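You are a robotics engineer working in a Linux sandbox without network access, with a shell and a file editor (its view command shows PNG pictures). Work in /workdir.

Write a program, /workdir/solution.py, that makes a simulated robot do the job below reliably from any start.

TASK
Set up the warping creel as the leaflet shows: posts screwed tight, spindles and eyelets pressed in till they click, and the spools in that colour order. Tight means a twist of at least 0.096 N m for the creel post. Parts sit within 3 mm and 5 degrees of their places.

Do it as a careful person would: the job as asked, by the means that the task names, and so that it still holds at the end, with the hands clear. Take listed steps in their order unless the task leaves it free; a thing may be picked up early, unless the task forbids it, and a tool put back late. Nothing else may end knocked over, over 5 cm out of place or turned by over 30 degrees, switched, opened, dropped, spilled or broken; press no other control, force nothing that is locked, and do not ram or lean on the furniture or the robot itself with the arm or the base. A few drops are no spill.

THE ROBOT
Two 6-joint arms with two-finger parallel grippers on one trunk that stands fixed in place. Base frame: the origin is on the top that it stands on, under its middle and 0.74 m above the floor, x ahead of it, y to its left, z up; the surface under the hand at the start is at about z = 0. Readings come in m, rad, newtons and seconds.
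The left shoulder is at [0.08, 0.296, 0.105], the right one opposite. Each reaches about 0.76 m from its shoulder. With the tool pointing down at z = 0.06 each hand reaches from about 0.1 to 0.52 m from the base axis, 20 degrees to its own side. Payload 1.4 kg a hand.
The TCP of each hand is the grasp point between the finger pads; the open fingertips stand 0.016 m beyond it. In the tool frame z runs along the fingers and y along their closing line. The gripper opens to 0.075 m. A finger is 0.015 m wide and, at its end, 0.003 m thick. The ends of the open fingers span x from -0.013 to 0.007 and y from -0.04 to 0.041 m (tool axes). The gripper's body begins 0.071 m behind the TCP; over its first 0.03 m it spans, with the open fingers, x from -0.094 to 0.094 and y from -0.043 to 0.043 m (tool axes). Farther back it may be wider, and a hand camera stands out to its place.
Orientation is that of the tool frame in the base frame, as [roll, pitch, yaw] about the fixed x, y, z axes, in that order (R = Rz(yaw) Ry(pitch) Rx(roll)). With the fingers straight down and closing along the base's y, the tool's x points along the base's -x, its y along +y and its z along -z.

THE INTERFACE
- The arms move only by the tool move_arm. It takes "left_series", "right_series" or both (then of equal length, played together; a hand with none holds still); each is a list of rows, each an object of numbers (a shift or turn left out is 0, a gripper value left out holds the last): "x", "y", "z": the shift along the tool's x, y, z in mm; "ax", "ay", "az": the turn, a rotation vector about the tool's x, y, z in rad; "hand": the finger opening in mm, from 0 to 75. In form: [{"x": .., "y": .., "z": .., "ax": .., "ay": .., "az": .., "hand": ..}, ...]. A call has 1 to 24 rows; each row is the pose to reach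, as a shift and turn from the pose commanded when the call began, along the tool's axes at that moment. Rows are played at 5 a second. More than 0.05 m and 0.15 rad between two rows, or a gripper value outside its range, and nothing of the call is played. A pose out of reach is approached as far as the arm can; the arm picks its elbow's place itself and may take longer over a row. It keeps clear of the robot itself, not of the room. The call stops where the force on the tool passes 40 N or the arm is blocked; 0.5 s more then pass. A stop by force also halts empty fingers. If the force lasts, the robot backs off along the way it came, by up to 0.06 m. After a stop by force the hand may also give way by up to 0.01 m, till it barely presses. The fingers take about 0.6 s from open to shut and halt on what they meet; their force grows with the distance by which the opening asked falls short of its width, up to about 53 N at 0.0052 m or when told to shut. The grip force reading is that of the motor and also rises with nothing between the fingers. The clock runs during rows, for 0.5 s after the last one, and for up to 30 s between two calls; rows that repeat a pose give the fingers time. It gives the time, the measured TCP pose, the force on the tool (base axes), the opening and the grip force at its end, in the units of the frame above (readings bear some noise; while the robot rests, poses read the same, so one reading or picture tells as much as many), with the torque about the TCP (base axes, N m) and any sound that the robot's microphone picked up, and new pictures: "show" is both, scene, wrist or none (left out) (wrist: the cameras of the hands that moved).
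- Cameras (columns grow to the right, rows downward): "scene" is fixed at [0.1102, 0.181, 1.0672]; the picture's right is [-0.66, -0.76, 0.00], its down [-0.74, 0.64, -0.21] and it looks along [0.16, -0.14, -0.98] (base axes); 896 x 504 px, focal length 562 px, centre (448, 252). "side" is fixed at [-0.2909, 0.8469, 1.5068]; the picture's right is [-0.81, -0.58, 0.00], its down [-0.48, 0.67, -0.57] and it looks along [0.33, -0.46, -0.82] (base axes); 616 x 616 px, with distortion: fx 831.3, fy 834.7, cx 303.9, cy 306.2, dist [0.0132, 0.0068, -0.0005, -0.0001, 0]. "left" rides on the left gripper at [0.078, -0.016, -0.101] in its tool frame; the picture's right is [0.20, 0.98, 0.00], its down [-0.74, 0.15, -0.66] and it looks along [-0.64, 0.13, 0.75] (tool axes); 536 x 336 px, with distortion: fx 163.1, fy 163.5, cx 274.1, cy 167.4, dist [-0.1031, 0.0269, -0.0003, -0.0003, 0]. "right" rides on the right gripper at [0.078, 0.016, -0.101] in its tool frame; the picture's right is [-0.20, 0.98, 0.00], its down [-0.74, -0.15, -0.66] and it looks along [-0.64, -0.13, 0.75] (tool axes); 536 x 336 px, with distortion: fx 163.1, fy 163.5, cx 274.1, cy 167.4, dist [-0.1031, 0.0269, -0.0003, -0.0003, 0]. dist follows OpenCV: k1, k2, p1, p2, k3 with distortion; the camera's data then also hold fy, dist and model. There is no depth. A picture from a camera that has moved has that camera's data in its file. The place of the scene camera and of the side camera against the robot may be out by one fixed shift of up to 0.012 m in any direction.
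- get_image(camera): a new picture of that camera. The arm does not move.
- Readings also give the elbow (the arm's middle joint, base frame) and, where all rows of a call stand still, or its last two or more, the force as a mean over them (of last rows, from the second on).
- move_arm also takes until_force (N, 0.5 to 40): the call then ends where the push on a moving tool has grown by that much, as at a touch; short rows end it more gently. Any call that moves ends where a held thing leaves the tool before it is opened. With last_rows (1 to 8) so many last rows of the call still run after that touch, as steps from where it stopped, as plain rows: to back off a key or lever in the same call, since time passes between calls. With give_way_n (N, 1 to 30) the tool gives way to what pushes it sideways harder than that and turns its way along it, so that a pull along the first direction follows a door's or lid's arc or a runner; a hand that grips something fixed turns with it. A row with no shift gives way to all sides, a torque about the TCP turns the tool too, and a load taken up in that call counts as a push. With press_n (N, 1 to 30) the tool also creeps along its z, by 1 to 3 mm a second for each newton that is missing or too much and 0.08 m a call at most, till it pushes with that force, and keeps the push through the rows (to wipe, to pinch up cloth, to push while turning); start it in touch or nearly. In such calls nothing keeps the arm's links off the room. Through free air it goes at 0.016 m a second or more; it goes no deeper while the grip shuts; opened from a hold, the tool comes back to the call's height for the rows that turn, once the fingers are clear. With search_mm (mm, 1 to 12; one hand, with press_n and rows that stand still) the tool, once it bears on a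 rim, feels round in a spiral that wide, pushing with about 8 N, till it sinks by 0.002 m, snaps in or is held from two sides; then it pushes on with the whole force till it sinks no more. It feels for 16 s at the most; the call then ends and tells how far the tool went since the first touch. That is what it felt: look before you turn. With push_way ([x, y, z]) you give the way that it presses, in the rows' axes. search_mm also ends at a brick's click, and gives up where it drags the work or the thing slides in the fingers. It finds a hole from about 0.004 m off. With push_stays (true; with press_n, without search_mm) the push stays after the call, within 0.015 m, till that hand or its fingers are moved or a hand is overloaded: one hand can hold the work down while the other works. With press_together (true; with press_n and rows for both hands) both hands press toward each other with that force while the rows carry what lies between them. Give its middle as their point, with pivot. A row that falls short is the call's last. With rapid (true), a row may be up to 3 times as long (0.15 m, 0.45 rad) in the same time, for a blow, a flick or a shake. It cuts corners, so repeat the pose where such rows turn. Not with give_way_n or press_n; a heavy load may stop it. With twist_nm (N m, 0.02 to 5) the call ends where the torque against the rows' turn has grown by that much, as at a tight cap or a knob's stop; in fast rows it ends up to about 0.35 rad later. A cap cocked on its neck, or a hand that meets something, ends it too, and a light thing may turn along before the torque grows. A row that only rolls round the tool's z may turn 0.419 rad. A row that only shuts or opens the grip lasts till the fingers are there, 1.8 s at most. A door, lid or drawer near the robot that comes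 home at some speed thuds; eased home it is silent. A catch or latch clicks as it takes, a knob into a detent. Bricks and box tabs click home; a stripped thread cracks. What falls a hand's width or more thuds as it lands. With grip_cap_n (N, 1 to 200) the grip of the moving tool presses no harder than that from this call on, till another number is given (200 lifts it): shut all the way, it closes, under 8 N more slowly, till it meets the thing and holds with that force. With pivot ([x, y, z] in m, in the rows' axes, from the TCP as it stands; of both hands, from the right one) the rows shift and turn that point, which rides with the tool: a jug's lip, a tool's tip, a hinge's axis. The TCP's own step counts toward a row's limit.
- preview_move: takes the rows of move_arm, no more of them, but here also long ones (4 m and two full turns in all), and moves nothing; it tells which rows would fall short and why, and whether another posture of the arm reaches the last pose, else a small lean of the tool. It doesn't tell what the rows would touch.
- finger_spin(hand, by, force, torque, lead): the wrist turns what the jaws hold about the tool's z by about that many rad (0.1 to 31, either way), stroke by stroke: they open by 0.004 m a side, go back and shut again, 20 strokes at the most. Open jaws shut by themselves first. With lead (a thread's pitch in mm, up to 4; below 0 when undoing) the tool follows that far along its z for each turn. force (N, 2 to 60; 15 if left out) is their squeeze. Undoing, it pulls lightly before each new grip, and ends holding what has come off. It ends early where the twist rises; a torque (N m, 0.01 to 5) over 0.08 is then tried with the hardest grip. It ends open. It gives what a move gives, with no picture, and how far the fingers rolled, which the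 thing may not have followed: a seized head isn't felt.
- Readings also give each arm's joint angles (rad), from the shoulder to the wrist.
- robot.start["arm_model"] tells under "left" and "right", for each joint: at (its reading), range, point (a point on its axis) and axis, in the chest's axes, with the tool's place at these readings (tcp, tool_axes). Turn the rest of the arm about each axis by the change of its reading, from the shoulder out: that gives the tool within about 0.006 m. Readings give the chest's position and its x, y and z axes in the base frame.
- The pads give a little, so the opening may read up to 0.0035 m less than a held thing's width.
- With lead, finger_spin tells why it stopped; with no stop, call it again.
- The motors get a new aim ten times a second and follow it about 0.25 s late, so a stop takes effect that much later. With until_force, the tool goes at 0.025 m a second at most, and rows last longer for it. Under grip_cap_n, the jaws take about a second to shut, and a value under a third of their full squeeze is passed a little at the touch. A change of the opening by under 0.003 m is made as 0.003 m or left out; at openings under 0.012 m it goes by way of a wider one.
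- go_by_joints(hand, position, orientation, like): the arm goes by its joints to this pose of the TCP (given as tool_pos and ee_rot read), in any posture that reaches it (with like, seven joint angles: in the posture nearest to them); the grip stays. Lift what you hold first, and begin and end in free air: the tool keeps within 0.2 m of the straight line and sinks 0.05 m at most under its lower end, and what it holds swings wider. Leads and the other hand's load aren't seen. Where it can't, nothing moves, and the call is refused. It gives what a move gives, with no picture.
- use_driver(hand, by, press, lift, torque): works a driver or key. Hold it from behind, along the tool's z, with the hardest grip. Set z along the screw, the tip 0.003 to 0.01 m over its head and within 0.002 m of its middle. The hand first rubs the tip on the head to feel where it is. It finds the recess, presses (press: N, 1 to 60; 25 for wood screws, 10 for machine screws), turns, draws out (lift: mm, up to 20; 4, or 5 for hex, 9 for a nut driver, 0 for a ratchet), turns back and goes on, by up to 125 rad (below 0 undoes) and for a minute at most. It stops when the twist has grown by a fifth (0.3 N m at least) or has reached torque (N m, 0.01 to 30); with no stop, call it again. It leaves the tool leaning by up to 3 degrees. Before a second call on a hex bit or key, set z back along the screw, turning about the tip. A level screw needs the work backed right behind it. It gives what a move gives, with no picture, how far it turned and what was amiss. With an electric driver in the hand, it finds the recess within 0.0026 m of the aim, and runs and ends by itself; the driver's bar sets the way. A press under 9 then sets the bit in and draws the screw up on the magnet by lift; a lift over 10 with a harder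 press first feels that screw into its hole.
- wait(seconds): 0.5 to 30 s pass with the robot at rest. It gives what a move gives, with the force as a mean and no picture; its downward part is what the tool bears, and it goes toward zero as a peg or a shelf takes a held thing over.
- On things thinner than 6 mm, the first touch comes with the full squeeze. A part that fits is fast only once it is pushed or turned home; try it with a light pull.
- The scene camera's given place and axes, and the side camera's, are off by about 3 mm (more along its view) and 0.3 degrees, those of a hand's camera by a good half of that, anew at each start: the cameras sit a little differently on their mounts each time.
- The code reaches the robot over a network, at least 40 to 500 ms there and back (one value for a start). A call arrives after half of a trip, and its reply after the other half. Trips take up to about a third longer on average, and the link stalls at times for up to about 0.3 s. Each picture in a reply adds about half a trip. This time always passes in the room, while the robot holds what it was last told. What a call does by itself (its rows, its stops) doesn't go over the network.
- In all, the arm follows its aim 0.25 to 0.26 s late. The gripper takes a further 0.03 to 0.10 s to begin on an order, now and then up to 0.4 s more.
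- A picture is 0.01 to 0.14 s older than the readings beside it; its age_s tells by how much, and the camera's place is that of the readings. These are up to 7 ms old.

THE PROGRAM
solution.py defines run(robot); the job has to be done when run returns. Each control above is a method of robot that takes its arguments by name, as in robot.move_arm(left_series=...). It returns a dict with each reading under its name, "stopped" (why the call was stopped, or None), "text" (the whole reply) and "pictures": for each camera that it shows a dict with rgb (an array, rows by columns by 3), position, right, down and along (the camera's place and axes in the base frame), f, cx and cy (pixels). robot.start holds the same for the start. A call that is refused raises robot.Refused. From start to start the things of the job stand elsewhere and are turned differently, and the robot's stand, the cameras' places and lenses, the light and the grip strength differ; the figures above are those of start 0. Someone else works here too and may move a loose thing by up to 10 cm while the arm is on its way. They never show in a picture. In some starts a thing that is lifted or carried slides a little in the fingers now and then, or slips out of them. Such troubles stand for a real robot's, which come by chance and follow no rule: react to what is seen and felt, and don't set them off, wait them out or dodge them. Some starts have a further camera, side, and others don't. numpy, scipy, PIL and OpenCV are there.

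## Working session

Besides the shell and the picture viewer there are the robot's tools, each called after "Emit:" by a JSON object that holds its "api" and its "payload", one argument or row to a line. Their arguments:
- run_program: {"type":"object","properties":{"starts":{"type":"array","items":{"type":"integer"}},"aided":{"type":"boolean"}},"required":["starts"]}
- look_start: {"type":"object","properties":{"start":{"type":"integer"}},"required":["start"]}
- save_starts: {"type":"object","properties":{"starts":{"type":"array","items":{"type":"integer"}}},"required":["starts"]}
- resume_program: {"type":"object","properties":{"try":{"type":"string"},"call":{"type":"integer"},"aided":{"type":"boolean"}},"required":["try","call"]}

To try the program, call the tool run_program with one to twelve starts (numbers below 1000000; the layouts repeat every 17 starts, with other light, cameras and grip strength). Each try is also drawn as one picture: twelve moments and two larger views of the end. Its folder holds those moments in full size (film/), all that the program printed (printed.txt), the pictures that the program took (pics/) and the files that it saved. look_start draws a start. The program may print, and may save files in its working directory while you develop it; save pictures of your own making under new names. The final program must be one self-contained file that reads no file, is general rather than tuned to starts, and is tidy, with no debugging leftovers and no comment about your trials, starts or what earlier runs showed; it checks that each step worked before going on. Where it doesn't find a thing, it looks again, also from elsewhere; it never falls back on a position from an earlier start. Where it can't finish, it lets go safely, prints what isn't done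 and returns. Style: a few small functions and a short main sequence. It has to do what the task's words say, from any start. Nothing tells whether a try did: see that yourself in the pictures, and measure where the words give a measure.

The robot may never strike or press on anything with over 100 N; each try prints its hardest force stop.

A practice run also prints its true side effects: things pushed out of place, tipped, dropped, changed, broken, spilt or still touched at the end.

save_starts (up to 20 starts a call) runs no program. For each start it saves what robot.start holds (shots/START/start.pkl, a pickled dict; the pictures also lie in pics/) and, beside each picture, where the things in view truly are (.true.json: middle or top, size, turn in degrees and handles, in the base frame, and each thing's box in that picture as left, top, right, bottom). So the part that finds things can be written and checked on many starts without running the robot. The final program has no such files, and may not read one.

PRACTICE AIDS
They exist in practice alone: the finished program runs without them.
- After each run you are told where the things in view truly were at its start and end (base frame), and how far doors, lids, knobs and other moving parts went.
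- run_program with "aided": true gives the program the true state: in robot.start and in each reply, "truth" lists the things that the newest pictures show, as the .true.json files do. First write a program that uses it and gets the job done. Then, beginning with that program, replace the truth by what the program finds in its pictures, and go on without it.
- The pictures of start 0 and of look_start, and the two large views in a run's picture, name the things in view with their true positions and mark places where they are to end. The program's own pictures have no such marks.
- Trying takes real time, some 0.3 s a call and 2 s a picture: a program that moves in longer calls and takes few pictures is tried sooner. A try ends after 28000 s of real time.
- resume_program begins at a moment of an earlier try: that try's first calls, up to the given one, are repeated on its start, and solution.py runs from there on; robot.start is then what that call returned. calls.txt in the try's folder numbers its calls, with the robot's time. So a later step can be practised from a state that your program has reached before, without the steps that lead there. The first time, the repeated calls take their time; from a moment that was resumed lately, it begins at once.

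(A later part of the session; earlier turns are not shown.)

```bash
cd /workdir; cat src/c2_find.py src/d_arm.py
```

```text
from c_track import *

# ---------------------------------------------------------------- finding things in pictures

COLOURS = ('blue', 'red', 'yellow', 'white')
UPRIGHT, LYING, UPSIDE_DOWN = (0, 0), (90 * DEG, 7 * DEG), (180 * DEG, 0)
# The tilts (with their spread) at which a kind of thing may be met.
STANCES = {'leaflet': [(30 * DEG, 0.3 * DEG)], 'post': [UPRIGHT, UPRIGHT, LYING], 'spindle': [LYING, LYING, LYING, UPRIGHT],
           'eyelet': [LYING, LYING, LYING, UPRIGHT, UPSIDE_DOWN], **dict.fromkeys(COLOURS, [UPRIGHT, UPRIGHT, LYING])}
FIELD = np.array([[-0.05, -0.65], [0.68, 1.0]])
CELL = 5 * MM
GRID = np.stack(np.meshgrid(*(np.arange(lo + CELL / 2, hi, CELL) for lo, hi in FIELD.T), [0]), -1)[:, :, 0]
RIVALS = TINTS[[COLOUR[name] for name in ('table', 'cherry', 'birch', 'china', 'blue', 'red', 'yellow')]]


def in_field(points):
    return ((points[..., :2] > FIELD[0]) & (points[..., :2] < FIELD[1])).all(-1)


def bare_table(view):
    """The cells of the grid at which a view shows the bare table."""
    pixels = view.project(GRID)
    return view.shows(pixels) & (view.sample(view.table(), pixels, cv2.INTER_NEAREST) > 0)


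def on_map(grid, points):
    """Values of a map of the field at points."""
    size = np.array(grid.shape[::-1])
    cell = np.clip((points[..., :2] - FIELD[0]) / (FIELD[1] - FIELD[0]) * size, 0, size - 1).astype(int)
    return grid[cell[..., 1], cell[..., 0]]


class Ground:
    """The height of the table and of the flat things on it."""

    def __init__(self, world):
        self.heights = np.zeros(np.rint((FIELD[1] - FIELD[0]) / MM).astype(int)[::-1], np.float32)
        tops = [apply(thing.pose, [(lo[0], lo[1], hi[2]), (hi[0], lo[1], hi[2]), hi, (lo[0], hi[1], hi[2])])
                for thing in world.things if thing.pose[2, 2] > 0.99 for lo, hi in thing.shape.boxes]
        for top in sorted((top for top in tops if top[0, 2] < 0.06), key=lambda top: top[0, 2]):
            cv2.fillConvexPoly(self.heights, np.rint((top[:, :2] - FIELD[0]) / MM).astype(np.int32), float(top[:, 2].mean()))

    def at(self, points):
        return on_map(self.heights, points)

    def rest(self, shape, places):
        """Poses of a shape let down at places (x, y, yaw, tilt); an upright peg is taken to stand in a hole."""
        m = pose(places[:, :3] * [1, 1, 0], Z * places[:, 2:3]) @ pose((0, 0, 0), Y * places[:, 3:4])
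        if shape.rods:
            z, radius = np.array([(z, r) for z0, z1, r, _ in shape.rods for z in np.linspace(z0, z1, 5)]).T
            axis = apply(m, z[:, None] * Z)
            m[:, 2, 3] = (self.at(axis) + radius * np.abs(np.sin(places[:, 3:4])) - axis[..., 2]).max(1)
        m[:, 2, 3] = np.where(np.cos(places[:, 3]) > 0.8, self.at(places), m[:, 2, 3])
        return m


class Clues:
    """The edges of a view that the known things don't account for, next to pixels of a shape's colour."""

    def __init__(self, world, view, shape):
        self.view, self.shape, size = view, shape, view.mask.shape[::-1]
        grid = np.stack(np.meshgrid(*(np.arange(1.5, n, 4) for n in size)), -1)
        rays = view.rays(grid)
        depth, colour = world.cast(view.pose[:3, 3], rays)
        depth = np.minimum(depth, 9)
        self.depth, within, paper = (cv2.resize(a.reshape(grid.shape[:2]).astype(np.float32), size) for a in
                                     (depth, in_field(view.pose[:3, 3] + rays * depth[:, None]), colour == COLOUR['label']))
        self.known = view.mask | (paper > 0.1)
        self.explain(world, world.seen)
        self.table, bare, smooth = np.zeros_like(view.mask), view.table() * (within > 0.5), view.balanced()
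        if bare.any():
            cv2.fillConvexPoly(self.table, cv2.convexHull(cv2.findNonZero(bare)), 1)
        self.table = cv2.dilate(self.table, np.ones((25, 25))) * (within > 0.5)
        tint, light = chroma(smooth), smooth.mean(2) - LEVELS[shape.colour].mean()
        own, *others = (np.square(tint - each) @ np.ones(3, np.float32) for each in (TINTS[shape.colour], *RIVALS))
        vivid = float(norm(TINTS[shape.colour]))
        self.likeness = np.exp(-0.5 * (own / (0.13 + 0.3 * vivid) ** 2 + np.maximum(own - np.min(others, 0), 0) / 0.2 ** 2
                                       + np.minimum(light + 0.45, 0) ** 2 / (0.15 + 0.8 * vivid) ** 2)) * (paper < 0.1)
        dx, dy = (cv2.Scharr(view.log, -1, *order) / 32 for order in ((1, 0), (0, 1)))
        field = np.stack([(dx * dx - dy * dy).sum(2), 2 * (dx * dy).sum(2)], -1) / ((dx * dx + dy * dy).sum(2) + 0.07 ** 2)[..., None]
        field *= (cv2.dilate(self.likeness, np.ones((5, 5))) * (self.known == 0))[..., None]
        self.field, self.blur = field, None

    def explain(self, world, things):
        """Rule out the edges of these things as clues."""
        if things:
            edges = Edges(world, self.view, things)
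            for pixel, normal, length in zip(edges.pixels, edges.normal, edges.length):
                ends = np.rint(pixel + np.outer([-0.6, 0.6], normal[::-1] * [1, -1]) * length).astype(int)
                cv2.line(self.known, tuple(ends[0]), tuple(ends[1]), 1, 2)

    def blurred(self, blur):
        if blur != self.blur:
            self.blur, self.soft = blur, np.clip(cv2.GaussianBlur(self.field, (0, 0), blur) * (0.75 + 0.6 * blur), -1, 1)
        return self.soft

    def sees(self, points, pixels):
        behind = norm(points - self.view.pose[:3, 3], axis=-1) - self.view.sample(self.depth, pixels)
        return self.view.shows(pixels) & (behind < 0.008)

    def filling(self, poses):
        """For each pose how many points of the core the view should show, and how many have the right colour."""
        points = apply(poses, self.shape.core)
        pixels = self.view.project(points)
        shown = self.sees(points, pixels)
        return np.stack([shown.sum(1), (shown * np.minimum(2 * self.view.sample(self.likeness, pixels), 1)).sum(1)])

    def support(self, poses, blur):
        """For each pose the length of outline that the view should show, and how much of it it does show."""
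        view, rows, out = self.view, self.shape.sketch, np.zeros((2, len(poses)))
        inside = view.shows(view.project(apply(poses, rows[::9, :3]))).any(1)
        poses = poses[inside]
        eye = np.einsum('nji,nj->ni', poses[:, :3, :3], view.pose[:3, 3] - poses[:, :3, 3])
        if self.shape.rods:
            poses, eye = poses @ about_z(np.arctan2(eye[:, 1], eye[:, 0])), np.c_[norm(eye[:, :2], axis=1), 0 * eye[:, 0], eye[:, 2]]
        sight = eye[:, None] - rows[:, :3]
        faces = np.stack([(sight * rows[:, 6:9]).sum(2), (sight * rows[:, 9:12]).sum(2)]) / norm(sight, axis=2)
        facing = (faces.max(0) > 0.12) * np.where((faces.min(0) > 0.2) & bool(self.shape.rods), 0.4, 1)
        points = apply(poses, rows[:, :3])
        pixels = view.project(points)
        along = view.project(apply(poses, rows[:, :3] + rows[:, 3:6])) - pixels
        length = norm(along, axis=2) + 1e-6
        c, s = np.moveaxis(along, -1, 0) / length
        field, fresh = view.sample(self.blurred(blur), pixels), view.sample(self.known, pixels, cv2.INTER_NEAREST) == 0
        response = field[..., 0] * (s * s - c * c) - field[..., 1] * 2 * c * s
        if self.shape.rods:
            across = unit(view.project(apply(poses, rows[:, :3] + MM * (rows[:, 6:9] + rows[:, 9:12]))) - pixels) * (0.8 + blur)
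            step = view.sample(self.likeness, pixels - across) - view.sample(self.likeness, pixels + across)
            response = np.maximum(response, np.minimum(1.3 * step, 1) - 0.2)
        weight = facing * self.sees(points, pixels) * np.minimum(length, 6) / 6
        out[:, inside] = (weight * np.where(fresh, 1, 0.5)).sum(1), (weight * fresh * response).sum(1)
        return out

    def guesses(self, ground, stances, rng, n=3000):
        """Places (x, y, yaw, tilt, its spread) at which a piece of the shape's outline would lie on an edge of the view."""
        view, field = self.view, self.blurred(1.5)
        odds = (np.square(field).sum(2) * self.table).ravel().astype(float) + 1e-12
        row, column = np.unravel_index(rng.choice(len(odds), n, p=odds / odds.sum()), self.table.shape)
        pixels, angle = np.c_[column, row].astype(float), np.arctan2(*field[row, column].T[::-1]) / 2 + np.pi / 2
        rays, beside = (r / np.maximum(-r[:, 2:], 0.05) for r in (view.rays(pixels), view.rays(pixels + heading(angle)[:, :2])))
        tilt, sway = np.array(stances)[rng.integers(len(stances), size=n)].T
        tilt = tilt + sway * rng.normal(size=n)
        piece = self.shape.sketch[rng.integers(len(self.shape.sketch), size=n)]
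        tangent = np.einsum('nij,nj->ni', pose((0, 0, 0), Y * tilt[:, None])[:, :3, :3], piece[:, 3:6])
        yaw = np.arctan2(*(beside - rays).T[1::-1]) - np.arctan2(*tangent.T[1::-1]) + np.pi * rng.integers(2, size=n)
        places = np.c_[view.pose[:2, 3] + rays[:, :2] * view.pose[2, 3], yaw, tilt, sway]
        for _ in range(2):
            points = apply(ground.rest(self.shape, places), piece[:, None, :3])[:, 0]
            places[:, :2] += view.pose[:2, 3] + rays[:, :2] * (view.pose[2, 3] - points[:, 2:]) - points[:, :2]
        return places


class Search:
    """A search in some views for things of a kind that aren't yet known."""

    def __init__(self, world, views, kind, keep=48):
        self.world, self.shape, self.ground = world, SHAPES[kind], Ground(world)
        self.clues = [Clues(world, view, self.shape) for view in views]
        self.plain = cv2.GaussianBlur((world.bare | (self.ground.at(GRID) > 0)).astype(np.float32), (0, 0), 0.03 / CELL)
        self.rng, (lo, hi) = world.rng, self.shape.bounds
        self.ends, self.size = np.array([lo, hi]) * (Z if self.shape.rods else 1), norm(hi - lo)
        seeds = []
        for clue in self.clues:
            places = clue.guesses(self.ground, STANCES.get(kind, [UPRIGHT]), self.rng)
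            seeds.append(self.choose(places, keep, 1.5, [clue]))
        self.places = np.vstack(seeds)
        for blur, step, share in ((3, 5, 2), (3, 3.5, 1), (1.5, 2.5, 1), (1.5, 1.5, 0.7), (0.7, 1, 0.5), (0.7, 0.5, 0.5)):
            self.places = self.choose(self.places, int(share * keep), blur)
            for _ in range(3):
                self.improve(blur, step * MM)

    def support(self, places, blur, clues=None):
        poses = self.ground.rest(self.shape, places)
        support = sum(clue.support(poses, blur) for clue in clues or self.clues)
        if self.shape.rods:
            shown, right = sum(clue.filling(poses) for clue in self.clues)
            support[1] *= (0.3 + 0.7 * right / (shown + 1)) * np.clip(2.5 * on_map(self.plain, places) - 0.5, 0, 1)
        return support

    def merit(self, places, *arguments):
        return np.where(in_field(places), [-0.25, 1] @ self.support(places, *arguments), -np.inf)

    def choose(self, places, n, *arguments):
        """The best places, no two of them alike."""
        marks, chosen = apply(self.ground.rest(self.shape, places), self.ends), []
        for i in np.argsort(-self.merit(places, *arguments))[:12 * n]:
            if len(chosen) < n and (norm(marks[chosen] - marks[i], axis=2).max(1) > 0.008 + 0.08 * self.size).all():
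                chosen.append(i)
        return places[chosen]

    def improve(self, blur, step, n=8):
        tries, rng = np.repeat(self.places[:, None], n, 1), self.rng
        slide = heading(tries[:, 1, 2] + np.pi / 2 * rng.integers(2, size=len(tries)))[:, :2]
        tries[:, 1, :2] += slide * rng.normal(size=(len(tries), 1)) * 0.15 * self.size
        moves = rng.normal(size=tries.shape) * step * (np.arange(n) > 1)[:, None]
        tries[..., :3] += moves[..., :3] * [1, 1, 1.5 / self.size]
        tries[..., 3] += moves[..., 3] * 200 * tries[..., 4]
        self.places = tries[np.arange(len(tries)), self.merit(tries.reshape(-1, 5), blur).reshape(-1, n).argmax(1)]

    def best(self):
        """The likeliest pose that is left, with the outline that the views should show of it and do show."""
        for clue in self.clues:
            clue.explain(self.world, [thing for thing in self.world.things if thing.shape is self.shape])
        poses, merit = self.ground.rest(self.shape, self.places), self.merit(self.places, 0.7)
        if self.shape.rods:
            for thing in self.world.seen:
                merit[(thing.shape.distance(apply(inv(thing.pose) @ poses, self.shape.core[-3:])) < -MM).any(1)] = -np.inf
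        i = merit.argmax()
        return poses[i], *self.support(self.places[i:i + 1], 0.7)[:, 0] * np.isfinite(merit[i])
from c2_find import *

# ---------------------------------------------------------------- the arms

MASSES = ((1, (0, 0, 0.13), 1.2), (2, (0.12, 0, 0.055), 1.0), (3, (0.06, 0, 0.05), 0.47), (4, (0, 0, 0), 0.4),
          (5, (0.06, 0, -0.013), 0.5))
FRICTION = np.array([0.22, 0.47, 0.6, 0.45, 0.4, 0.38]) * DEG
# How far each joint trails its aim by friction and for a N m of weight, and how well that is known beforehand.
LAG, LAG_DOUBT = np.c_[FRICTION, np.zeros(6)], np.c_[0.3 * FRICTION, np.array([.01, .08, .08, .6, .6, .6]) * DEG]
STIFFNESS = np.array([80, 80, 80, 10, 10, 10])
# An arm's unknowns: shift and turn of its foot, and for each joint its offset, its give for a N m and its play.
ARM_MEAN = np.r_[spread(5, 0, -1, 0, -0.3, 0), np.array([0, 0, 0, 0.5, 0, 0, 0, .05, .06, .8, 1.2, 1, .2, .05, 0, 0, 0, 0]) * DEG]
ARM_DOUBT = np.r_[spread(12, 8, 5, .5, .6, .6), np.array([.8, .8, .8, 2.5, 1.6, 1.6, 0, .05, .06, .4, .6, .6, .1, .05, .05, .1, .1, .1]) * DEG]
HAND_DOUBT = spread(0.6, 0.6, 0.6, 0.17, 0.17, 0.17)


def joint_moments(frames, point, force):
    """Moment about each joint of a force at a point."""
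    return np.stack([(np.cross(point - m[..., :3, 3], force) * (m[..., :3, :3] @ axis)).sum(-1)
                     for m, axis in zip(frames, AXES)], -1)


def weight_moments(frames):
    return sum(joint_moments(frames, frames[i][..., :3, :3] @ centre + frames[i][..., :3, 3], -9.81 * mass * Z)
               * (np.arange(6) <= i) for i, centre, mass in MASSES)


def between(a, b, step, turn):
    """Poses on the straight way from a to b, no more than a step and a turn apart."""
    move = twist(inv(a) @ b)
    n = int(max(norm(move[:3]) / step, norm(move[3:]) / turn)) + 1
    share = np.arange(1, n + 1)[:, None] / n
    return a @ pose(share * move[:3], share * move[3:])


def picture_pose(picture):
    return frame(picture['position'], picture['right'], picture['along'])


class Arm(Node):
    """An arm: where its tool truly is for a posture as read, and the moves that take it to a posture."""

    def __init__(self, world, robot, side):
        super().__init__(world, np.eye(4), ARM_DOUBT)
        self.robot, self.side, self.error, self.held, self.clicks = robot, side, ARM_MEAN.copy(), None, 0
        self.hand = Node(world, np.eye(4), HAND_DOUBT, self)
        self.aim, self.shunned = self.reading(robot.start), []
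        self.lag, self.lag_cov = LAG.copy(), np.square(LAG_DOUBT)[:, None] * np.eye(2)
        self.q, self.slack, self.way = inverse(self.aim, side), np.zeros(6), np.zeros(6)
        self.camera = Node(world, inv(self.aim) @ picture_pose(robot.start['pictures'][side]),
                           spread(1.5, 1.5, 1.5, 0.2, 0.2, 0.2), self.hand)
        self.read(robot.start)

    @property
    def other(self):
        return next(arm for arm in self.world.arms if arm is not self)

    def reading(self, reply):
        return pose(reply[self.side + '_tool_pos'], Rotation.from_euler('xyz', reply[self.side + '_ee_rot']).as_rotvec())

    def read(self, reply):
        q = inverse(self.reading(reply), self.side)
        keep = np.exp(-norm(q - self.q) / 0.6)
        self.world.forget(self.hand, keep, HAND_DOUBT * np.sqrt(1 - keep ** 2))
        self.hand.local = pose(*np.split(keep * twist(self.hand.local), 2))
        self.slack = np.clip(self.slack + (q - self.q) / (0.2 * DEG), -1, 1)
        self.q, self.reply, self.opening = q, reply, reply[self.side + '_opening']
        self.strain = np.nan_to_num(inverse(self.aim, self.side) - q)
        self.force = np.array(reply.get(self.side + '_mean force', reply[self.side + '_wrist_force']))
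        self.shift(0)

    def foot(self):
        return pose(SHOULDER[self.side] + self.error[:3], self.error[3:6]) @ pose(-SHOULDER[self.side])

    def bend(self, q, load=0):
        """How far the joints truly stand from their readings."""
        offset, give, play = self.error[6:].reshape(3, 6)
        return offset + give * (weight_moments(link_frames(q, self.side)) + load) - play * self.slack

    def frames(self, q, load=0):
        """True frames of the links and the tool at postures q."""
        foot = self.foot()
        return [foot @ m for m in link_frames(q + self.bend(q, load), self.side)]

    def tool(self, q):
        return self.frames(q)[-1] @ self.hand.local

    def posture(self, tool):
        """Joint readings that truly put the tool at these poses; NaN where out of reach."""
        real = inverse(inv(self.foot()) @ tool @ inv(self.hand.local), self.side)
        return real - self.bend(np.nan_to_num(real) - self.error[6:12])

    def shift(self, step):
        self.error = self.error + step
        self.links = self.frames(self.q, STIFFNESS * (np.clip(self.strain, -1.5 * FRICTION, 1.5 * FRICTION) - self.strain))
        self.local = self.links[-1]

    def sensitivity(self):
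        turn, tcp = self.local[:3, :3], self.local[:3, 3]
        axes = [*np.eye(3), *(m[:3, :3] @ axis for m, axis in zip(self.links, AXES))]
        points = [SHOULDER[self.side]] * 3 + [m[:3, 3] for m in self.links]
        turns = np.array([np.r_[np.cross(a, tcp - p) @ turn, a @ turn] for a, p in zip(axes, points)]).T
        joints = turns[:, 3:]
        return np.hstack([np.vstack([turn.T, np.zeros((3, 3))]), turns,
                          joints * weight_moments(self.links), -joints * self.slack])

    def balls(self, q, opening=None):
        """Centres (for each posture) and radii of the balls that fill the hand and the links."""
        frames = self.frames(q)
        groups = [(frames[-1], hand_balls(self.side, self.opening if opening is None else opening))]
        groups += [(frames[i], balls) for i, balls in LINK_BALLS.items()]
        return (np.concatenate([apply(m, balls[:, :3]) for m, balls in groups], -2),
                np.concatenate([balls[:, 3] for _, balls in groups]))

    def call(self, aims, opening=None, **options):
        """Play up to 24 aims for the tool, as read; tells whether all were played."""
        steps = [twist(inv(self.aim) @ m) * np.repeat([1000, 1], 3) for m in aims]
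        grip = {} if opening is None else {'hand': float(np.clip(opening / MM, 0, 75))}
        rows = [dict(zip(('x', 'y', 'z', 'ax', 'ay', 'az'), step.tolist()), **grip) for step in steps]
        reply = self.robot.move_arm(**{self.side + '_series': rows}, **options)
        self.clicks += 'snap' in reply['text'] or 'click' in reply['text']
        whole = not reply['stopped'] and 'out of reach' not in reply['text']
        self.aim = aims[-1] if whole else self.reading(reply)
        self.read(reply)
        return whole

    def burdens(self, q):
        return np.c_[self.way, weight_moments(link_frames(q, self.side))]

    def learn(self, moved):
        """Note how far the joints that have just moved freely trail their aims."""
        burdens = self.burdens(self.q)
        reach = np.einsum('jab,jb->ja', self.lag_cov, burdens) * (np.abs(moved) > 2 * DEG)[:, None]
        gain = reach / ((reach * burdens).sum(1) + (0.15 * DEG) ** 2)[:, None]
        self.lag = self.lag + gain * (self.strain - (self.lag * burdens).sum(1))[:, None]
        self.lag_cov = self.lag_cov - gain[:, :, None] * reach[:, None]

    def play(self, postures, opening=None, rest=1, **options):
        """Go through postures, aiming beyond each by what friction and weight hold back."""
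        aims = []
        for before, q in zip([self.q, *postures], postures):
            self.way = np.clip(self.way + (q - before) / (0.12 * DEG), -1, 1)
            aims.append(forward(np.clip(q + (self.lag * self.burdens(q)).sum(1), LOW + 0.003, HIGH - 0.003), self.side))
        return self.steer(aims + aims[-1:] * rest, opening, **options)

    def steer(self, aims, opening=None, **options):
        """Play any number of aims, with rows put between those that lie too far apart."""
        rows = []
        for before, aim in zip([self.aim, *aims], aims):
            rows += list(between(before, aim, 0.045, 0.14))
        return all(self.call(rows[i:i + 24], opening, **options) for i in range(0, len(rows), 24))

    def move(self, tool, step=12 * MM, run_up=0.0):
        """Take the tool straight to a true pose; tells whether it could. A run-up keeps joints from sticking short of it."""
        postures = self.line(tool, step)
        if run_up:
            moved = postures[-1] - self.q
            start = postures[-1] - np.copysign(np.maximum(np.abs(moved), run_up), moved)
            postures = np.vstack([start, np.linspace(start, postures[-1], len(postures) + 1)])
        return bool((joint_room(postures) > 0).all()) and self.play(postures)

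    def grip(self, opening, force=200):
        return self.call([self.aim] * (6 if opening == 0 else 3), opening, grip_cap_n=force)

    def sweep(self, a, b, step=35 * MM):
        """Postures from a to b, close enough together to be rows."""
        fine = np.linspace(a, b, 41)
        m = forward(fine, self.side)
        turn = Rotation.from_matrix(np.swapaxes(m[:-1, :3, :3], 1, 2) @ m[1:, :3, :3]).magnitude()
        cost = np.r_[0, np.cumsum(np.maximum(norm(np.diff(m[:, :3, 3], axis=0), axis=1) / step, turn / 0.115) + 1e-9)]
        return a + (b - a) * np.interp(np.linspace(0, cost[-1], int(cost[-1]) + 2)[1:], cost, np.linspace(0, 1, 41))[:, None]

    def line(self, tool, step=12 * MM):
        """Postures that take the tool straight to a true pose."""
        return self.posture(between(self.hand.pose, tool, step, 0.1))
```

```bash
cd /workdir; cat src/e_plan.py src/f_grasp.py
```

```text
from d_arm import *

# ---------------------------------------------------------------- keeping clear

DOWN = np.diag([-1.0, 1, -1, 1])
TRANSIT = 25 * MM
WEIGHTS = np.array([1, 1, 1, 0.5, 0.5, 0.25])


def ball_gap(a, a_radii, b, b_radii):
    square = (a * a).sum(-1)[..., None] + (b * b).sum(-1)[..., None, :] - 2 * a @ np.swapaxes(b, -1, -2)
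    return (np.sqrt(np.maximum(square, 0)) - a_radii[:, None] - b_radii).min((-1, -2))


def solid_gap(things, centres, radii, limit=0.06):
    """For each set of balls the least gap to the things and the table, up to a limit."""
    gaps = np.minimum(centres[..., 2] - radii, limit)
    reach = np.array([centres.reshape(-1, 3).min(0), centres.reshape(-1, 3).max(0)]) + np.outer([-1, 1], [radii.max() + limit] * 3)
    for thing in things:
        m, (lo, hi) = thing.pose, thing.shape.bounds
        if (np.abs(apply(m, (lo + hi) / 2) - reach.mean(0)) > (np.abs(m[:3, :3]) @ (hi - lo) + reach[1] - reach[0]) / 2).any():
            continue
        local = apply(inv(m), centres)
        near = np.maximum(lo - local, local - hi).max(-1) - radii < gaps
        gaps[near] = np.minimum(gaps[near], thing.shape.distance(local[near]) - np.broadcast_to(radii, near.shape)[near])
    return gaps.min(-1)


def clearance(arm, q, opening=None, ignore=(), load=None, alone=False):
    """Least gap of the arm to anything, at postures q; load is a shape and its pose in the hand."""
    frames, world = arm.frames(q), arm.world
    things = [thing for thing in world.things if thing not in ignore and thing is not arm.held]
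    hand = hand_balls(arm.side, arm.opening if opening is None else opening)
    hand[2 * len(FINGER):, 3] += 4 * MM
    if load:
        balls = load[0].balls
        hand = np.vstack([hand, np.c_[apply(load[1], balls[:, :3]), balls[:, 3]]])
    centres, radii = apply(frames[-1], hand[:, :3]), hand[:, 3]
    links = np.concatenate([apply(frames[i], balls[:, :3]) for i, balls in LINK_BALLS.items()], -2)
    link_radii = np.concatenate([balls[:, 3] for balls in LINK_BALLS.values()])
    outer = (hand[:, 2] > -0.125) & ((np.arange(len(hand)) % 3 == 0) | (radii > 0.015))
    gaps = [solid_gap(things, centres, radii),
            solid_gap([thing for thing in things if thing.kind != 'foot'], links, link_radii + 10 * MM),
            ball_gap(centres[:, outer], radii[outer], links[:, :10], link_radii[:10] + 12 * MM * (np.arange(10) < 4))]
    if not alone:
        gaps.append(ball_gap(np.concatenate([centres[:, outer], links], 1), np.r_[radii[outer], link_radii] + 15 * MM,
                             *(part[::2] for part in arm.other.balls(arm.other.q))))
    return np.min(gaps, 0)


def load_of(arm):
    return arm.held and (arm.held.shape, inv(arm.hand.pose) @ arm.held.pose)


def usable(q):
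    """Postures within the joints' ranges and not too near the shoulder's axis or a stretched elbow."""
    with np.errstate(invalid='ignore'):
        wrist = (LINKS[1, 0] + LINKS[2, 2] * np.sin(q[..., 1]) + norm(LINKS[3]) * np.sin(q[..., 1] + q[..., 2] + 1.3306)
                 + LINKS[4, 0] * np.cos(q[..., 1:4].sum(-1)))
        return (joint_room(q) > 0.03) & (wrist > 0.05) & (q[..., 2] > -1.1)


def detours(arm, start, goal):
    """Postures that a way from start to goal might pass through."""
    rng, tools = np.random.default_rng(0), []
    for m in (arm.tool(start), arm.tool(goal)):
        inward = unit((SHOULDER[arm.side] - m[:3, 3]) * [1, 1, 0])
        tools += [pose(Z * up + back * inward) @ m for up in (0.04, 0.08, 0.14, 0.2) for back in (0, 0.05)]
        tools += [m @ pose(step) for step in (-0.05 * X, 0.09 * X, -0.05 * Z, -0.09 * Z)]
    return np.vstack([np.clip(arm.posture(np.array(tools)), LOW + 0.05, HIGH - 0.05),
                      [q - up * np.array([0, 1, 0.3, 0, 0, 0]) for q in (start, goal, (start + goal) / 2) for up in (0.15, 0.3, 0.5)],
                      start + rng.uniform(-0.2, 1.2, (60, 6)) * (goal - start) + rng.normal([0, -0.3, -0.2, 0, 0, 0], 0.25, (60, 6))])


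def route(arm, goal, opening, margin, slope):
    """Corners of a way through free air to a posture, or None; the gap kept grows by slope from both ends."""
    load, ends = load_of(arm), np.array([arm.q, goal])
    gaps, places = clearance(arm, ends, opening, load=load), forward(ends, arm.side)

    def free(a, b):
        q = np.linspace(a, b, 3 * len(arm.sweep(a, b)) + 4)
        m = forward(q, arm.side)[:, None]
        away = norm((m - places)[..., :3, 3], axis=-1) + 0.03 * norm((m - places)[..., :3, :3], axis=(-1, -2))
        wanted = np.minimum((gaps - 4 * MM + slope * away).min(1), margin)
        return (usable(q) | (away.min(1) < 0.05)).all() and all(
            (clearance(arm, q[k::3], opening, load=load) >= wanted[k::3]).all() for k in (1, 2, 0))

    if free(*ends):
        return [goal]
    vias = detours(arm, *ends)
    vias = vias[usable(vias)]
    points = np.vstack([ends, vias[clearance(arm, vias, opening, load=load) > 0.6 * margin]])
    length = norm((points[:, None] - points) * WEIGHTS, axis=-1) ** 1.3 + 0.1
    checked = np.eye(len(points), dtype=bool)
    for _ in range(150):
        way, before = [1], dijkstra(length, indices=0, return_predecessors=True)[1]
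        while way[0] > 0:
            way.insert(0, before[way[0]])
        if way[0] < 0:
            break
        for a, b in zip(way, way[1:]):
            if not (checked[a, b] or free(points[a], points[b])):
                length[a, b] = length[b, a] = 0
                break
            checked[a, b] = checked[b, a] = True
        else:
            return list(points[way[1:]])
    return None


def travel(arm, goal, opening=None):
    """Go through free air to a posture; tells whether the arm got there."""
    if joint_room(goal) <= 0:
        return False
    for margin, slope, step in ((TRANSIT, 0.2, 35 * MM), (0.5 * TRANSIT, 0.06, 18 * MM)):
        corners = route(arm, goal, max(arm.opening, opening or 0), margin, slope)
        if corners:
            rows = [q for a, b in zip([arm.q] + corners, corners) for q in (*arm.sweep(a, b, step), b)]
            last_leg = goal - [arm.q, *corners][-2]
            if not arm.play(rows, opening):
                return False
            arm.learn(last_leg)
            return True
    return False


def effort(arm, q):
    return norm((q - arm.q) * WEIGHTS, axis=-1)


def viewpoints(arm, target, distance, eyes, slant=0.0):
    """Free postures from which the hand's camera sees a point above its fingers, from another side than the eyes."""
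    rng, n = arm.world.rng, 1500
    lean = heading(rng.uniform(0, 2 * np.pi, n)) * (slant + (0.7 - 0.4 * slant) * np.sqrt(rng.uniform(0, 1, n)))[:, None]
    eye = pose(target, lean) @ about_z(rng.uniform(0, 2 * np.pi, n)) @ pose(Z * distance) @ DOWN
    q = arm.posture(eye @ pose((0, 0, 0), rng.normal([-0.4, 0, 0], [0.06, 0.1, 0], (n, 3))) @ inv(arm.camera.local))
    good = np.flatnonzero(usable(q) & (joint_room(q) > 0.08))[:120]
    if len(good):
        good = good[clearance(arm, q[good], 0.075, load=load_of(arm)) > TRANSIT]
    rays, steps = -eye[good, :3, 2], np.linspace(0.025, distance, 14)
    cost = 0.3 * effort(arm, q[good]) + (1 - rays[:, 2]) * (not slant)
    cost += 2 * (arm.world.cast(target + 0.02 * Z * (not slant), rays)[0] < distance)
    cost += 2 * (ball_gap(target + rays[:, None] * steps[:, None], 0.15 * steps, *arm.other.balls(arm.other.q)) < 0)
    for other in eyes:
        cost += 3 * np.maximum(0.45 + slant - norm(np.cross(rays, unit(other - target)), axis=1), 0)
    return q[good[np.argsort(cost)]]
from e_plan import *

# ---------------------------------------------------------------- choosing a grasp

PAD, HOVER, LIFT = -3 * MM, 9 * MM, 25 * MM
Grip = namedtuple('Grip', 'spots reaches width spare force entry release tilt')
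# For each kind of thing: the spots (x, z) at which to hold it, how far beyond the TCP these may lie, its width, the spare
# opening, the squeeze, its heights over home as it enters its seat and as it is let go, and its tilt when put down.
GRIPS = {'post': Grip([(0, z) for z in (0.12, 0.135, 0.1, 0.08)], (0.006, 0.0105), 0.02, 0.022, 35, 0.01, 0.003, 90 * DEG),
         'spindle': Grip([(0, z) for z in (0.035, 0.02, 0.05, 0.07)], (0.008, 0.0115), 0.012, 0.016, 35, 0.016, 0.002, 95.3 * DEG),
         'eyelet': Grip([(0, 0.0065), (0, 0.0085)], (0.007, 0.009, 0.011), 0.019, 0.012, 25, 0.014, 0.005, 90 * DEG),
         'rail': Grip([(x, 0.011) for x in (0, 0.03, -0.03, 0.06, -0.06, 0.09, -0.09, 0.115, -0.115, 0.135, -0.135)],
                      (0.008,), 0.03, 0.014, 55, 0.01, 0.003, 0),
         **dict.fromkeys(COLOURS, Grip([(0, z) for z in (0.05, 0.06, 0.035)], (0.006,), 0.046, 0.014, 20, 0.086, 0.002, 0))}
# The hold is the tool in the frame of the thing, once that frame is turned by the turn.
Grasp = namedtuple('Grasp', 'merit arm hold opening turn')


def grasp_pose(spot, lean, reach):
    """The tool in the frame of a thing that it holds."""
    return pose((spot[0], 0, spot[1]), Y * lean) @ DOWN @ pose((-PAD, 0, -reach))


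def fits_hand(thing, holds):
    return thing.shape.distance(apply(holds, PALM[:, :3])).min(-1) > 0.016


def ease(arm, tools, opening, rise, ignore, least):
    """How well each of these tool poses, and the way straight up from it, suits the arm; -inf where it won't do."""
    merit = np.full(tools.shape[:-2], -np.inf)
    good = (np.abs(tools[..., 2, 1]) < 0.4) & (tools[..., 2, 2] < 0.1)
    good[good] = joint_room(inverse(inv(arm.foot()) @ tools[good], arm.side)) > -0.1
    if not good.any():
        return merit
    q = arm.posture(pose(Z * np.array([0, 3 * MM, rise / 2, rise])[:, None, None]) @ tools[good])
    fine, gaps = usable(q).all(0), np.zeros(q.shape[:2])
    for k in range(4):
        for part in np.array_split(np.flatnonzero(fine), fine.sum() // 200 + 1) if fine.any() else []:
            gaps[k, part] = clearance(arm, q[k, part], opening, ignore, alone=True)
        fine &= gaps[k] > least
    gap = gaps[1:].min(0)
    value = (np.minimum(gap, 5 * MM) / MM + np.minimum(gap, 15 * MM) / (10 * MM) + 12 * np.minimum(joint_room(q).min(0), 0.12)
             - 3 * np.abs(tools[good][:, 2, 1]) - tools[good][:, 2, 2])
    value -= sum(4 * (norm(q[0] - shunned, axis=1) < 0.35) for shunned in arm.shunned)
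    merit[good] = np.where(fine, value, -np.inf)
    return merit


def rate(arm, thing, places, holds, spare=0.7, rise=LIFT, step=10, least=0.5 * MM):
    """For each place of a thing and each hold, the merit of the best turn of the thing, and that turn."""
    turns, grip = about_z(np.arange(0, 360, step if thing.shape.rods else 180) * DEG), GRIPS[thing.kind]
    if thing.shape.boxes:
        turns = np.vstack([turns @ pose((0, 0, 0), X * roll * DEG) for roll in (0, 3, -3, 6, -6)])
    merit = ease(arm, places[..., None, None, :, :] @ turns @ holds[:, None], grip.width + spare * grip.spare, rise, [thing], least)
    merit -= 30 * np.abs(turns[:, 2, 1])
    return merit.max(-1), turns[merit.argmax(-1)]


def rate_at_seat(arm, thing, seat, holds, **options):
    grip = GRIPS[thing.kind]
    return rate(arm, thing, seat.at(grip.release), holds, rise=grip.entry + HOVER - grip.release, **options)


class Reach:
    """The ways in which one arm can take a thing from where it is."""

    def __init__(self, arm, thing):
        self.arm, self.thing, self.grip = arm, thing, GRIPS[thing.kind]
        holds, cost, reach = map(np.array, zip(*[
            (grasp_pose(spot, lean * DEG, reach), 0.3 * i + 150 * reach, reach) for i, spot in enumerate(self.grip.spots)
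            for reach in self.grip.reaches for lean in range(-130, 131, 5)]))
        clear = fits_hand(thing, holds)
        self.holds, self.cost, self.plain = holds[clear], cost[clear], np.flatnonzero(reach[clear] == reach.max())

    @cached_property
    def picks(self):
        """The merit and turn of each hold where the thing is, and the opening; in a tight place that is narrower."""
        best, where = None, self.thing.pose
        for spare, least in ((1, 0.5 * MM), (0.4, 0), (0.3, -3 * MM)):
            merit, turns = rate(self.arm, self.thing, where, self.holds, spare, LIFT, 20 if where[2, 2] > 0.9 else 10, least)
            merit = merit - self.cost - 3 * (1 - spare)
            if best is None or merit.max() > best[0].max():
                best = merit, turns, self.grip.width + spare * self.grip.spare
            if best[0].max() > 1:
                break
        return best

    def grasp(self, merit, i):
        return Grasp(merit, self.arm, self.holds[i], self.picks[2], self.picks[1][i])

    def direct(self, seat):
        """The best grasp that takes the thing to its seat, or None."""
        picks, best = self.picks[0], None
        order = np.argsort(-picks)[:np.isfinite(picks).sum()]
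        for batch in np.array_split(order, len(order) // 16 + 1) if len(order) else []:
            if best and best.merit > picks[batch[0]] + 8:
                break
            merit = picks[batch] + rate_at_seat(self.arm, self.thing, seat, self.holds[batch])[0]
            if merit.max() > (best.merit if best else -np.inf):
                best = self.grasp(merit.max(), batch[merit.argmax()])
        return best

    def varied(self, merits):
        """A few of the best holds, no two with the same lean."""
        chosen = []
        for i in np.argsort(-merits)[:np.isfinite(merits).sum()]:
            if (self.holds[chosen, :3, 2] @ self.holds[i, :3, 2] < np.cos(12 * DEG)).all():
                chosen.append(i)
        return np.array(chosen[:8 if self.grip.tilt else 3], int)


def resting_places(thing, n=400):
    """Poses in which a thing can be put down in the open, on the bare table or in a tray."""
    world, ground, size = thing.world, Ground(thing.world), norm(np.diff(thing.shape.bounds, axis=0))
    height = ground.at(GRID)
    flat = (world.bare & (height == 0)) | (np.abs(height - TRAY_FLOOR) < MM)
    spots = GRID[cv2.distanceTransform(flat.astype(np.uint8), cv2.DIST_L2, 3) * CELL > min(size / 2 + 0.012, 0.05)]
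    spots = spots[np.min([norm(spots - at, axis=1) for at in SHOULDER.values()], 0) < 0.5]
    places = np.c_[spots[world.rng.integers(len(spots), size=n), :2], world.rng.uniform(0, 2 * np.pi, n), [GRIPS[thing.kind].tilt] * n]
    places[:, :2] -= heading(places[:, 2])[:, :2] * np.sin(places[:, 3:]) * thing.shape.bounds.mean(0)[2]
    poses, balls = ground.rest(thing.shape, places), thing.shape.balls
    others = [other for other in world.things if other is not thing]
    return poses[solid_gap(others, apply(poses, balls[:, :3]) + 0.008 * Z, balls[:, 3]) > 0.006]


def by_way_of_rest(reaches, seat):
    """Grasps that take a thing to a resting place from which it can be taken to its seat, each with that place."""
    thing, grip = reaches[0].thing, reaches[0].grip
    places, step = resting_places(thing), 180 if grip.tilt else 40
    onward = np.full(len(places), -np.inf)
    for reach in reaches:
        puts = np.full(len(reach.cost), -np.inf)
        puts[reach.plain] = rate_at_seat(reach.arm, thing, seat, reach.holds[reach.plain], step=20)[0] - reach.cost[reach.plain]
        holds = reach.varied(puts)
        if len(holds):
            onward = np.maximum(onward, (rate(reach.arm, thing, places, reach.holds[holds], 1, step=step)[0] + puts[holds]).max(1))
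    onward -= 2 * norm(places[:, :3, 3] - thing.pose[:3, 3], axis=1)
    options = []
    for batch in np.array_split(np.argsort(-onward), len(places) // 40 + 1):
        for reach in reaches:
            holds = reach.varied(reach.picks[0])
            if len(holds):
                puts = rate(reach.arm, thing, places[batch], reach.holds[holds], step=step)[0]
                merit = onward[batch, None] + reach.picks[0][holds] + puts - 18
                i, k = np.unravel_index(merit.argmax(), merit.shape)
                options.append((reach.grasp(merit[i, k], holds[k]), places[batch[i]]))
        if any(np.isfinite(grasp.merit) for grasp, _ in options):
            break
    return options


def plan(thing, seat):
    """A grasp for a thing, and the place at which it is to be put down first, if it can't go straight to its seat."""
    reaches = [Reach(arm, thing) for arm in thing.world.arms]
    options = [(grasp, None) for grasp in (reach.direct(seat) for reach in reaches) if grasp]
    if not any(grasp.merit > 10 for grasp, _ in options):
        options += by_way_of_rest(reaches, seat)
    return max((option for option in options if np.isfinite(option[0].merit)), key=lambda option: option[0].merit, default=(None, None))


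def stand_off(arm, tool, opening, distance=0.035):
    """The pose near this one from which the open hand has the clearest straight way to it."""
    ways = unit(np.array([Z, -tool[:3, 2], Z - tool[:3, 2], tool[:3, 0], tool[:3, 0] + Z, -tool[:3, 0] + Z, -tool[:3, 0]]))
    poses = pose(ways[:, None] * np.linspace(0.25, 1, 4)[:, None] * distance) @ tool
    q = arm.posture(poses)
    gaps = np.where(usable(q), clearance(arm, np.nan_to_num(q).reshape(-1, 6), opening).reshape(-1, 4), -1)
    merit = np.minimum(gaps.min(1), 4 * MM) + 0.1 * np.minimum(gaps[:, -1], 10 * MM) - 0.1 * MM * np.arange(len(ways))
    return poses[merit.argmax(), -1] if merit.max() > -0.5 else tool


def stroke(arm, post, hold):
    """The longest run of postures in which the hand turns clockwise with a post."""
    q = arm.posture(post.pose @ about_z(-np.arange(0, 720, 6.5) * DEG) @ hold)
    good = usable(q)
    if good.any():
        good[good] = clearance(arm, q[good], 0.04, [post], alone=True) > 6 * MM
    return q[max((run[good[run]] for run in np.split(np.arange(len(q)), np.flatnonzero(~good))), key=len)]


def turning_hold(post):
    """The arm and the hold that give the longest strokes with a post."""
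    holds = [grasp_pose((0, height), lean * DEG, 0) for lean in (0, -8, -16, -24, 8, 16, 24) for height in (0.125, 0.11, 0.09)]
    return max(((arm, hold) for arm in post.world.arms for hold in holds if fits_hand(post, hold)),
               key=lambda option: min(len(stroke(option[0], post, option[1])), 30) - 15 * abs(option[1][0, 2]))


def yielding(arm, q, point):
    """How far beyond postures q the joints have to be aimed for each newton that bears down on a point."""
    moments = joint_moments(link_frames(q, arm.side), apply(inv(arm.foot()), point), -Z)
    return moments * (1 / STIFFNESS + np.abs(arm.error[12:18]))


def push_poses(arm, point, force, n=1500):
    """Tool poses about a point in which the shut fingertips can bear down on it with a force, and what each costs."""
    rng = arm.world.rng
    turns = pose((0, 0, 0), heading(rng.uniform(0, 2 * np.pi, n)) * rng.uniform(0, 0.8, (n, 1))) @ about_z(rng.uniform(0, 2 * np.pi, n)) @ DOWN
    tools = turns @ pose(np.clip(5 * turns[:, 2, :3], -1, 1) * [0.007, 0.003, 0] - [-0.002, 0, 0.016])
    q = arm.posture(pose(point + np.array([0, 0.016])[:, None, None] * Z) @ tools)
    good = usable(q).all(0)
    tools, q = tools[good], q[0, good]
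    offsets = force * yielding(arm, q, point) if len(q) else q
    cost = np.where(joint_room(q + offsets) > 0.02, norm(offsets, axis=1) + 0.1 * tools[:, 2, 2], np.inf)
    best = np.argsort(cost)[:min(np.isfinite(cost).sum(), 40)]
    return [(cost[i], arm, tools[i]) for i in best if clearance(arm, arm.posture(pose(point + 0.012 * Z) @ tools[i])[None], 0, alone=True) > 7 * MM]
```

```bash
cd /workdir; cat src/g_look.py
```

```text
from f_grasp import *

# ---------------------------------------------------------------- looking

FIXTURES = ('base', 'spindle board', 'spool board')
PARTS = ('rail', 'post', 'post', *COLOURS, *['spindle'] * 4, *['eyelet'] * 4)
LOST = -4
PARKED = np.array([1, -0.6, 0, 1.4, 0, 0])
# Where the leaflet draws the spools, from left to right, in two of its panels.
DRAWN = np.array([[(0, -0.1256 - 0.0168 * i, 0.203 - 0.0025 * i), (0, -0.0234 - 0.0172 * i, 0.0685 - 0.0023 * i)] for i in range(4)])


class Snag(Exception):
    """A step didn't work out."""


def need(condition, complaint):
    if not condition:
        raise Snag(complaint)


def log(*words):  # dev
    print(*words, flush=True)  # dev


class Shop(World):
    """The robot and the things of the job."""

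    def __init__(self, robot):
        super().__init__()
        self.robot, self.rng, self.bare = robot, np.random.default_rng(0), np.zeros(GRID.shape[:2], bool)
        self.arms = [Arm(self, robot, side) for side in SHOULDER]
        self.scene = Node(self, picture_pose(robot.start['pictures']['scene']), spread(7, 7, 7, 0.3, 0.3, 0.5))
        for kind, place in (('mast', 0 * X), ('unseen', 0 * X), *(('foot', at * [1, 1, 0]) for at in SHOULDER.values())):
            Node(self, pose(place), kind=kind)
        for kind in (*FIXTURES, 'label', 'leaflet', 'wall', *PARTS):
            Node(self, kind=kind)
        self.base = self['base']

    def __getitem__(self, kind):
        return next(node for node in self.nodes if node.kind == kind)

    def missing(self, kind):
        return [node for node in self.nodes if node.kind == kind and not node.known]

    def loose(self, kinds=PARTS):
        return [thing for thing in self.things if thing.kind in kinds and thing.parent is None]

    def look(self, arm=None, picture=None):
        """Take a picture with a hand's camera, else the scene camera, and bring the model into line with it."""
        name = arm.side if arm else 'scene'
        view = View(picture or self.robot.get_image(camera=name)['pictures'][name], arm.camera if arm else self.scene)
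        for each in self.arms:
            view.hide(np.c_[each.balls(each.q)])
        things = [thing for thing in self.seen if thing.kind != 'leaflet' or self['unseen'].known]
        view.tally = self.fit(view, things) if things else {}
        if view.fitted:
            self.bare |= bare_table(view)
            for thing, (expected, shown) in view.tally.items():
                thing.trust = min(thing.trust + shown - 0.17 * expected, 2)
        if arm:
            view.camera = None
        return view


def park(arm):
    """Fold the arm up out of the way; tells whether it got there."""
    goal = PARKED * np.r_[np.sign(SHOULDER[arm.side][1]), np.ones(5)]
    return norm(goal - arm.q) < 0.1 or travel(arm, goal) or travel(arm, goal * np.r_[0, np.ones(5)])


def turn_of(arm):
    """Make room for this arm."""
    park(arm.other)
    return arm


def view_of(shop, point, distance, arm=None, views=()):
    """Views (one or none) of a point by a hand's camera, if possible from another side than these views."""
    arms = [arm] if arm else sorted(shop.arms, key=lambda arm: norm(point - SHOULDER[arm.side]))
    for more, arm in itertools.product((0, 0.05, 0.1, 0.2), arms):
        if norm(point - SHOULDER[arm.side]) < 0.8:
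            for q in viewpoints(turn_of(arm), point, distance + more, [view.pose[:3, 3] for view in views])[:2]:
                if travel(arm, q, 0.075):
                    return [view for view in [shop.look(arm)] if view.fitted or not shop.base.known]
    return []


def middle(thing):
    return apply(thing.pose, thing.shape.bounds.mean(0))


def settle(thing, where, size):
    """Put a thing at rest at a pose that is good to about size mm and degrees."""
    flat = spread(1, 1, 0, 0, 0, 0.4) if thing.shape.boxes else spread(1, 1, 0.2, 0.3, 0.3, 0)
    centre = pose(apply(where, thing.shape.bounds.mean(0)))
    thing.place(where, size * (flat if where[2, 2] > 0.9995 else spread(1, 1, 0.7, 1, 1, 1)), axes=centre)


def locate(shop, kind, views):
    """Put the missing things of a kind where these views show them."""
    search = views and shop.missing(kind) and Search(shop, [view.follow() for view in views], kind)
    for thing in shop.missing(kind) if search else []:
        where, expected, shown = search.best()
        log('   locate', kind, where[:3, 3] / MM, where[:3, 2], '%.0f %.2f' % (shown, shown / (expected + 1e-9)))
        if shown < max(0.32 * expected, 12 if kind == 'eyelet' else 20):
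            break
        settle(thing, where, 2)
        for view in views:
            shop.fit(view, [thing])
        settle(thing, thing.pose, 1.2)


def hunt(shop, kind, near, views, enough=1):
    """Look round a place, ever wider, till enough loose things of a kind are known."""
    for i in range(12):
        locate(shop, kind, views)
        if len(shop.loose([kind])) >= enough:
            return
        for turn in (2.4 * i, 2.4 * i + np.pi):
            spot = np.clip(near + 0.11 * np.sqrt(i + 0.4) * heading(turn), [0.1, -0.55, 0], [0.5, 0.85, 0])
            views = views + view_of(shop, spot, 0.24)
        views = [view for view in views if not view.camera][-6:] + [shop.look()]
    raise Snag('no %s is to be seen' % kind)


def shades(shop, views, points):
    """The mean colour of each row of points, by the views that show them; NaN if none does."""
    total, count = 0, 0
    for view in views:
        pixels, sight = view.follow().project(points), points - view.pose[:3, 3]
        depth, away = shop.cast(view.pose[:3, 3], unit(sight).reshape(-1, 3))[0].reshape(sight.shape[:2]), norm(sight, axis=2)
        weight = (view.shows(pixels) * (depth > away - 5 * MM) * (view.focal[0] / away) ** 2)[..., None]
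        total, count = total + (weight * view.sample(view.balanced(), pixels)).sum(1), count + weight.sum(1)
    return total / np.where(count > 0, count, np.nan)


def find_front(shop, views):
    """Turn the model of the base so that its label lies where the views show it."""
    label = SHAPES['label'].edges[:, :3] * [0.5, 0.9, 1] + SHAPES['label'].bounds.mean(0) * [0.5, 0, 0]
    front, back = shades(shop, views, apply(shop.base.pose, [label, label * [-1, 1, 1]]))[:, 2]
    log('   front', front, back)
    need(abs(front - back) > 0.2, "the base's label is not to be seen")
    shop.base.place(shop.base.pose @ about_z(np.pi * (back > front)), np.zeros(6))
    shop['label'].place(shop.base.pose, np.zeros(6), shop.base)


def read_leaflet(shop, views):
    """The colours of the spools, from left to right, as the leaflet draws them."""
    points = apply(shop['leaflet'].pose, (DRAWN[:, :, None] + Z * np.array([[-3], [0], [3]]) * MM).reshape(4, -1, 3))
    for _ in range(5):
        tints = chroma(shades(shop, views, points))
        tints -= tints.mean(0)
        fits = sorted((np.sum(unit(tints.ravel()) * TINTS[[COLOUR[name] for name in order]].ravel()), order)
                      for order in itertools.permutations(COLOURS))
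        log('   leaflet', fits[-1], fits[-2][0])
        if fits[-1][0] > 1.02 * fits[-2][0] > 1:
            return fits[-1][1]
        views = views + view_of(shop, points.mean((0, 1)), 0.3, views=views)
    raise Snag('the leaflet cannot be read')


def survey(shop):
    """Find the fixtures and the tall parts from high above; gives the order of the colours."""
    views = [shop.look(picture=shop.robot.start['pictures']['scene'])]
    for arm in shop.arms:
        arm.play(arm.sweep(arm.q, arm.q - [0, 0.55, 0, 0, 0, 0]), rest=0)
    for arm in shop.arms:
        park(arm)
    views.append(shop.look())
    for kind in FIXTURES:
        hunt(shop, kind, np.array([0.3, 0.15, 0]), views)
    shop.forget(shop.base, 0, np.zeros(6))
    for arm in shop.arms[::-1]:
        board = min((middle(shop[kind]) for kind in FIXTURES[1:]), key=lambda at: -at[1] * SHOULDER[arm.side][1])
        for share in (0.55, 0.1, 1.1):
            views += view_of(shop, share * board + (1 - share) * middle(shop.base), 0.36, arm, views[-1:])
    find_front(shop, views)
    for kind in ('leaflet', 'rail', 'post', *COLOURS):
        hunt(shop, kind, home(shop, kind), views, PARTS.count(kind) or 1)
    locate(shop, 'spindle', views)
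    sheet = shop['leaflet'].pose
    shop['wall'].place(frame(sheet[:3, 3], sheet[:3, 0], Z), np.zeros(6))
    order = read_leaflet(shop, views)
    shop['unseen'].known = False
    return order


def home(shop, kind):
    """Where things of a kind are first looked for."""
    if kind == 'leaflet':
        return apply(shop.base.pose, 0.2 * X)
    return middle(shop['spool board' if kind in (*COLOURS, 'eyelet') else 'spindle board'])


def catch_up(shop, views):
    """Find those things again that the pictures no longer show at their places."""
    for thing in shop.loose((*FIXTURES, *PARTS)):
        if thing.trust < LOST:
            log('   lost', thing.kind, thing.trust)
            before, count, thing.known = thing.pose, len(shop.loose([thing.kind])), False
            views = [view for view in views if not view.camera] + [shop.look()]
            hunt(shop, thing.kind, before[:3, 3], views, 0 if thing.kind in ('spindle', 'eyelet') else count)
            if thing is shop.base and thing.pose[:3, 0] @ before[:3, 0] < 0:
                settle(thing, thing.pose @ about_z(np.pi), 1.2)


def covered(thing):
    """Whether another loose thing lies on this one."""
    balls = thing.shape.balls
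    raised = apply(thing.pose, balls[:, :3]) + Z * np.array([8, 16, 24])[:, None, None] * MM
    return solid_gap([other for other in thing.world.loose() if other is not thing], raised, balls[:, 3]).min() < -2 * MM


def fetch(shop, kind):
    """A loose thing of a kind that lies free, just seen from close by."""
    for _ in range(8):
        if not shop.loose([kind]):
            lost = shop.missing(kind)[0]
            hunt(shop, kind, middle(lost) if lost.pose[:3, 3].any() else home(shop, kind), [shop.look()])
        thing = min(shop.loose([kind]), key=lambda thing: (covered(thing), thing.tries))
        spot, views = middle(thing), []
        settle(thing, thing.pose, 2)
        for _ in range(2):
            views += view_of(shop, spot, 0.19, views=views)
        if views and kind in ('spindle', 'eyelet'):
            thing.known = False
            locate(shop, kind, views)
        catch_up(shop, views)
        near = [other for other in shop.loose([kind]) if norm(middle(other) - spot) < 0.02]
        if views and near and not covered(near[0]):
            return near[0]
        thing.tries += 1
    raise Snag('no %s can be made out' % kind)
```

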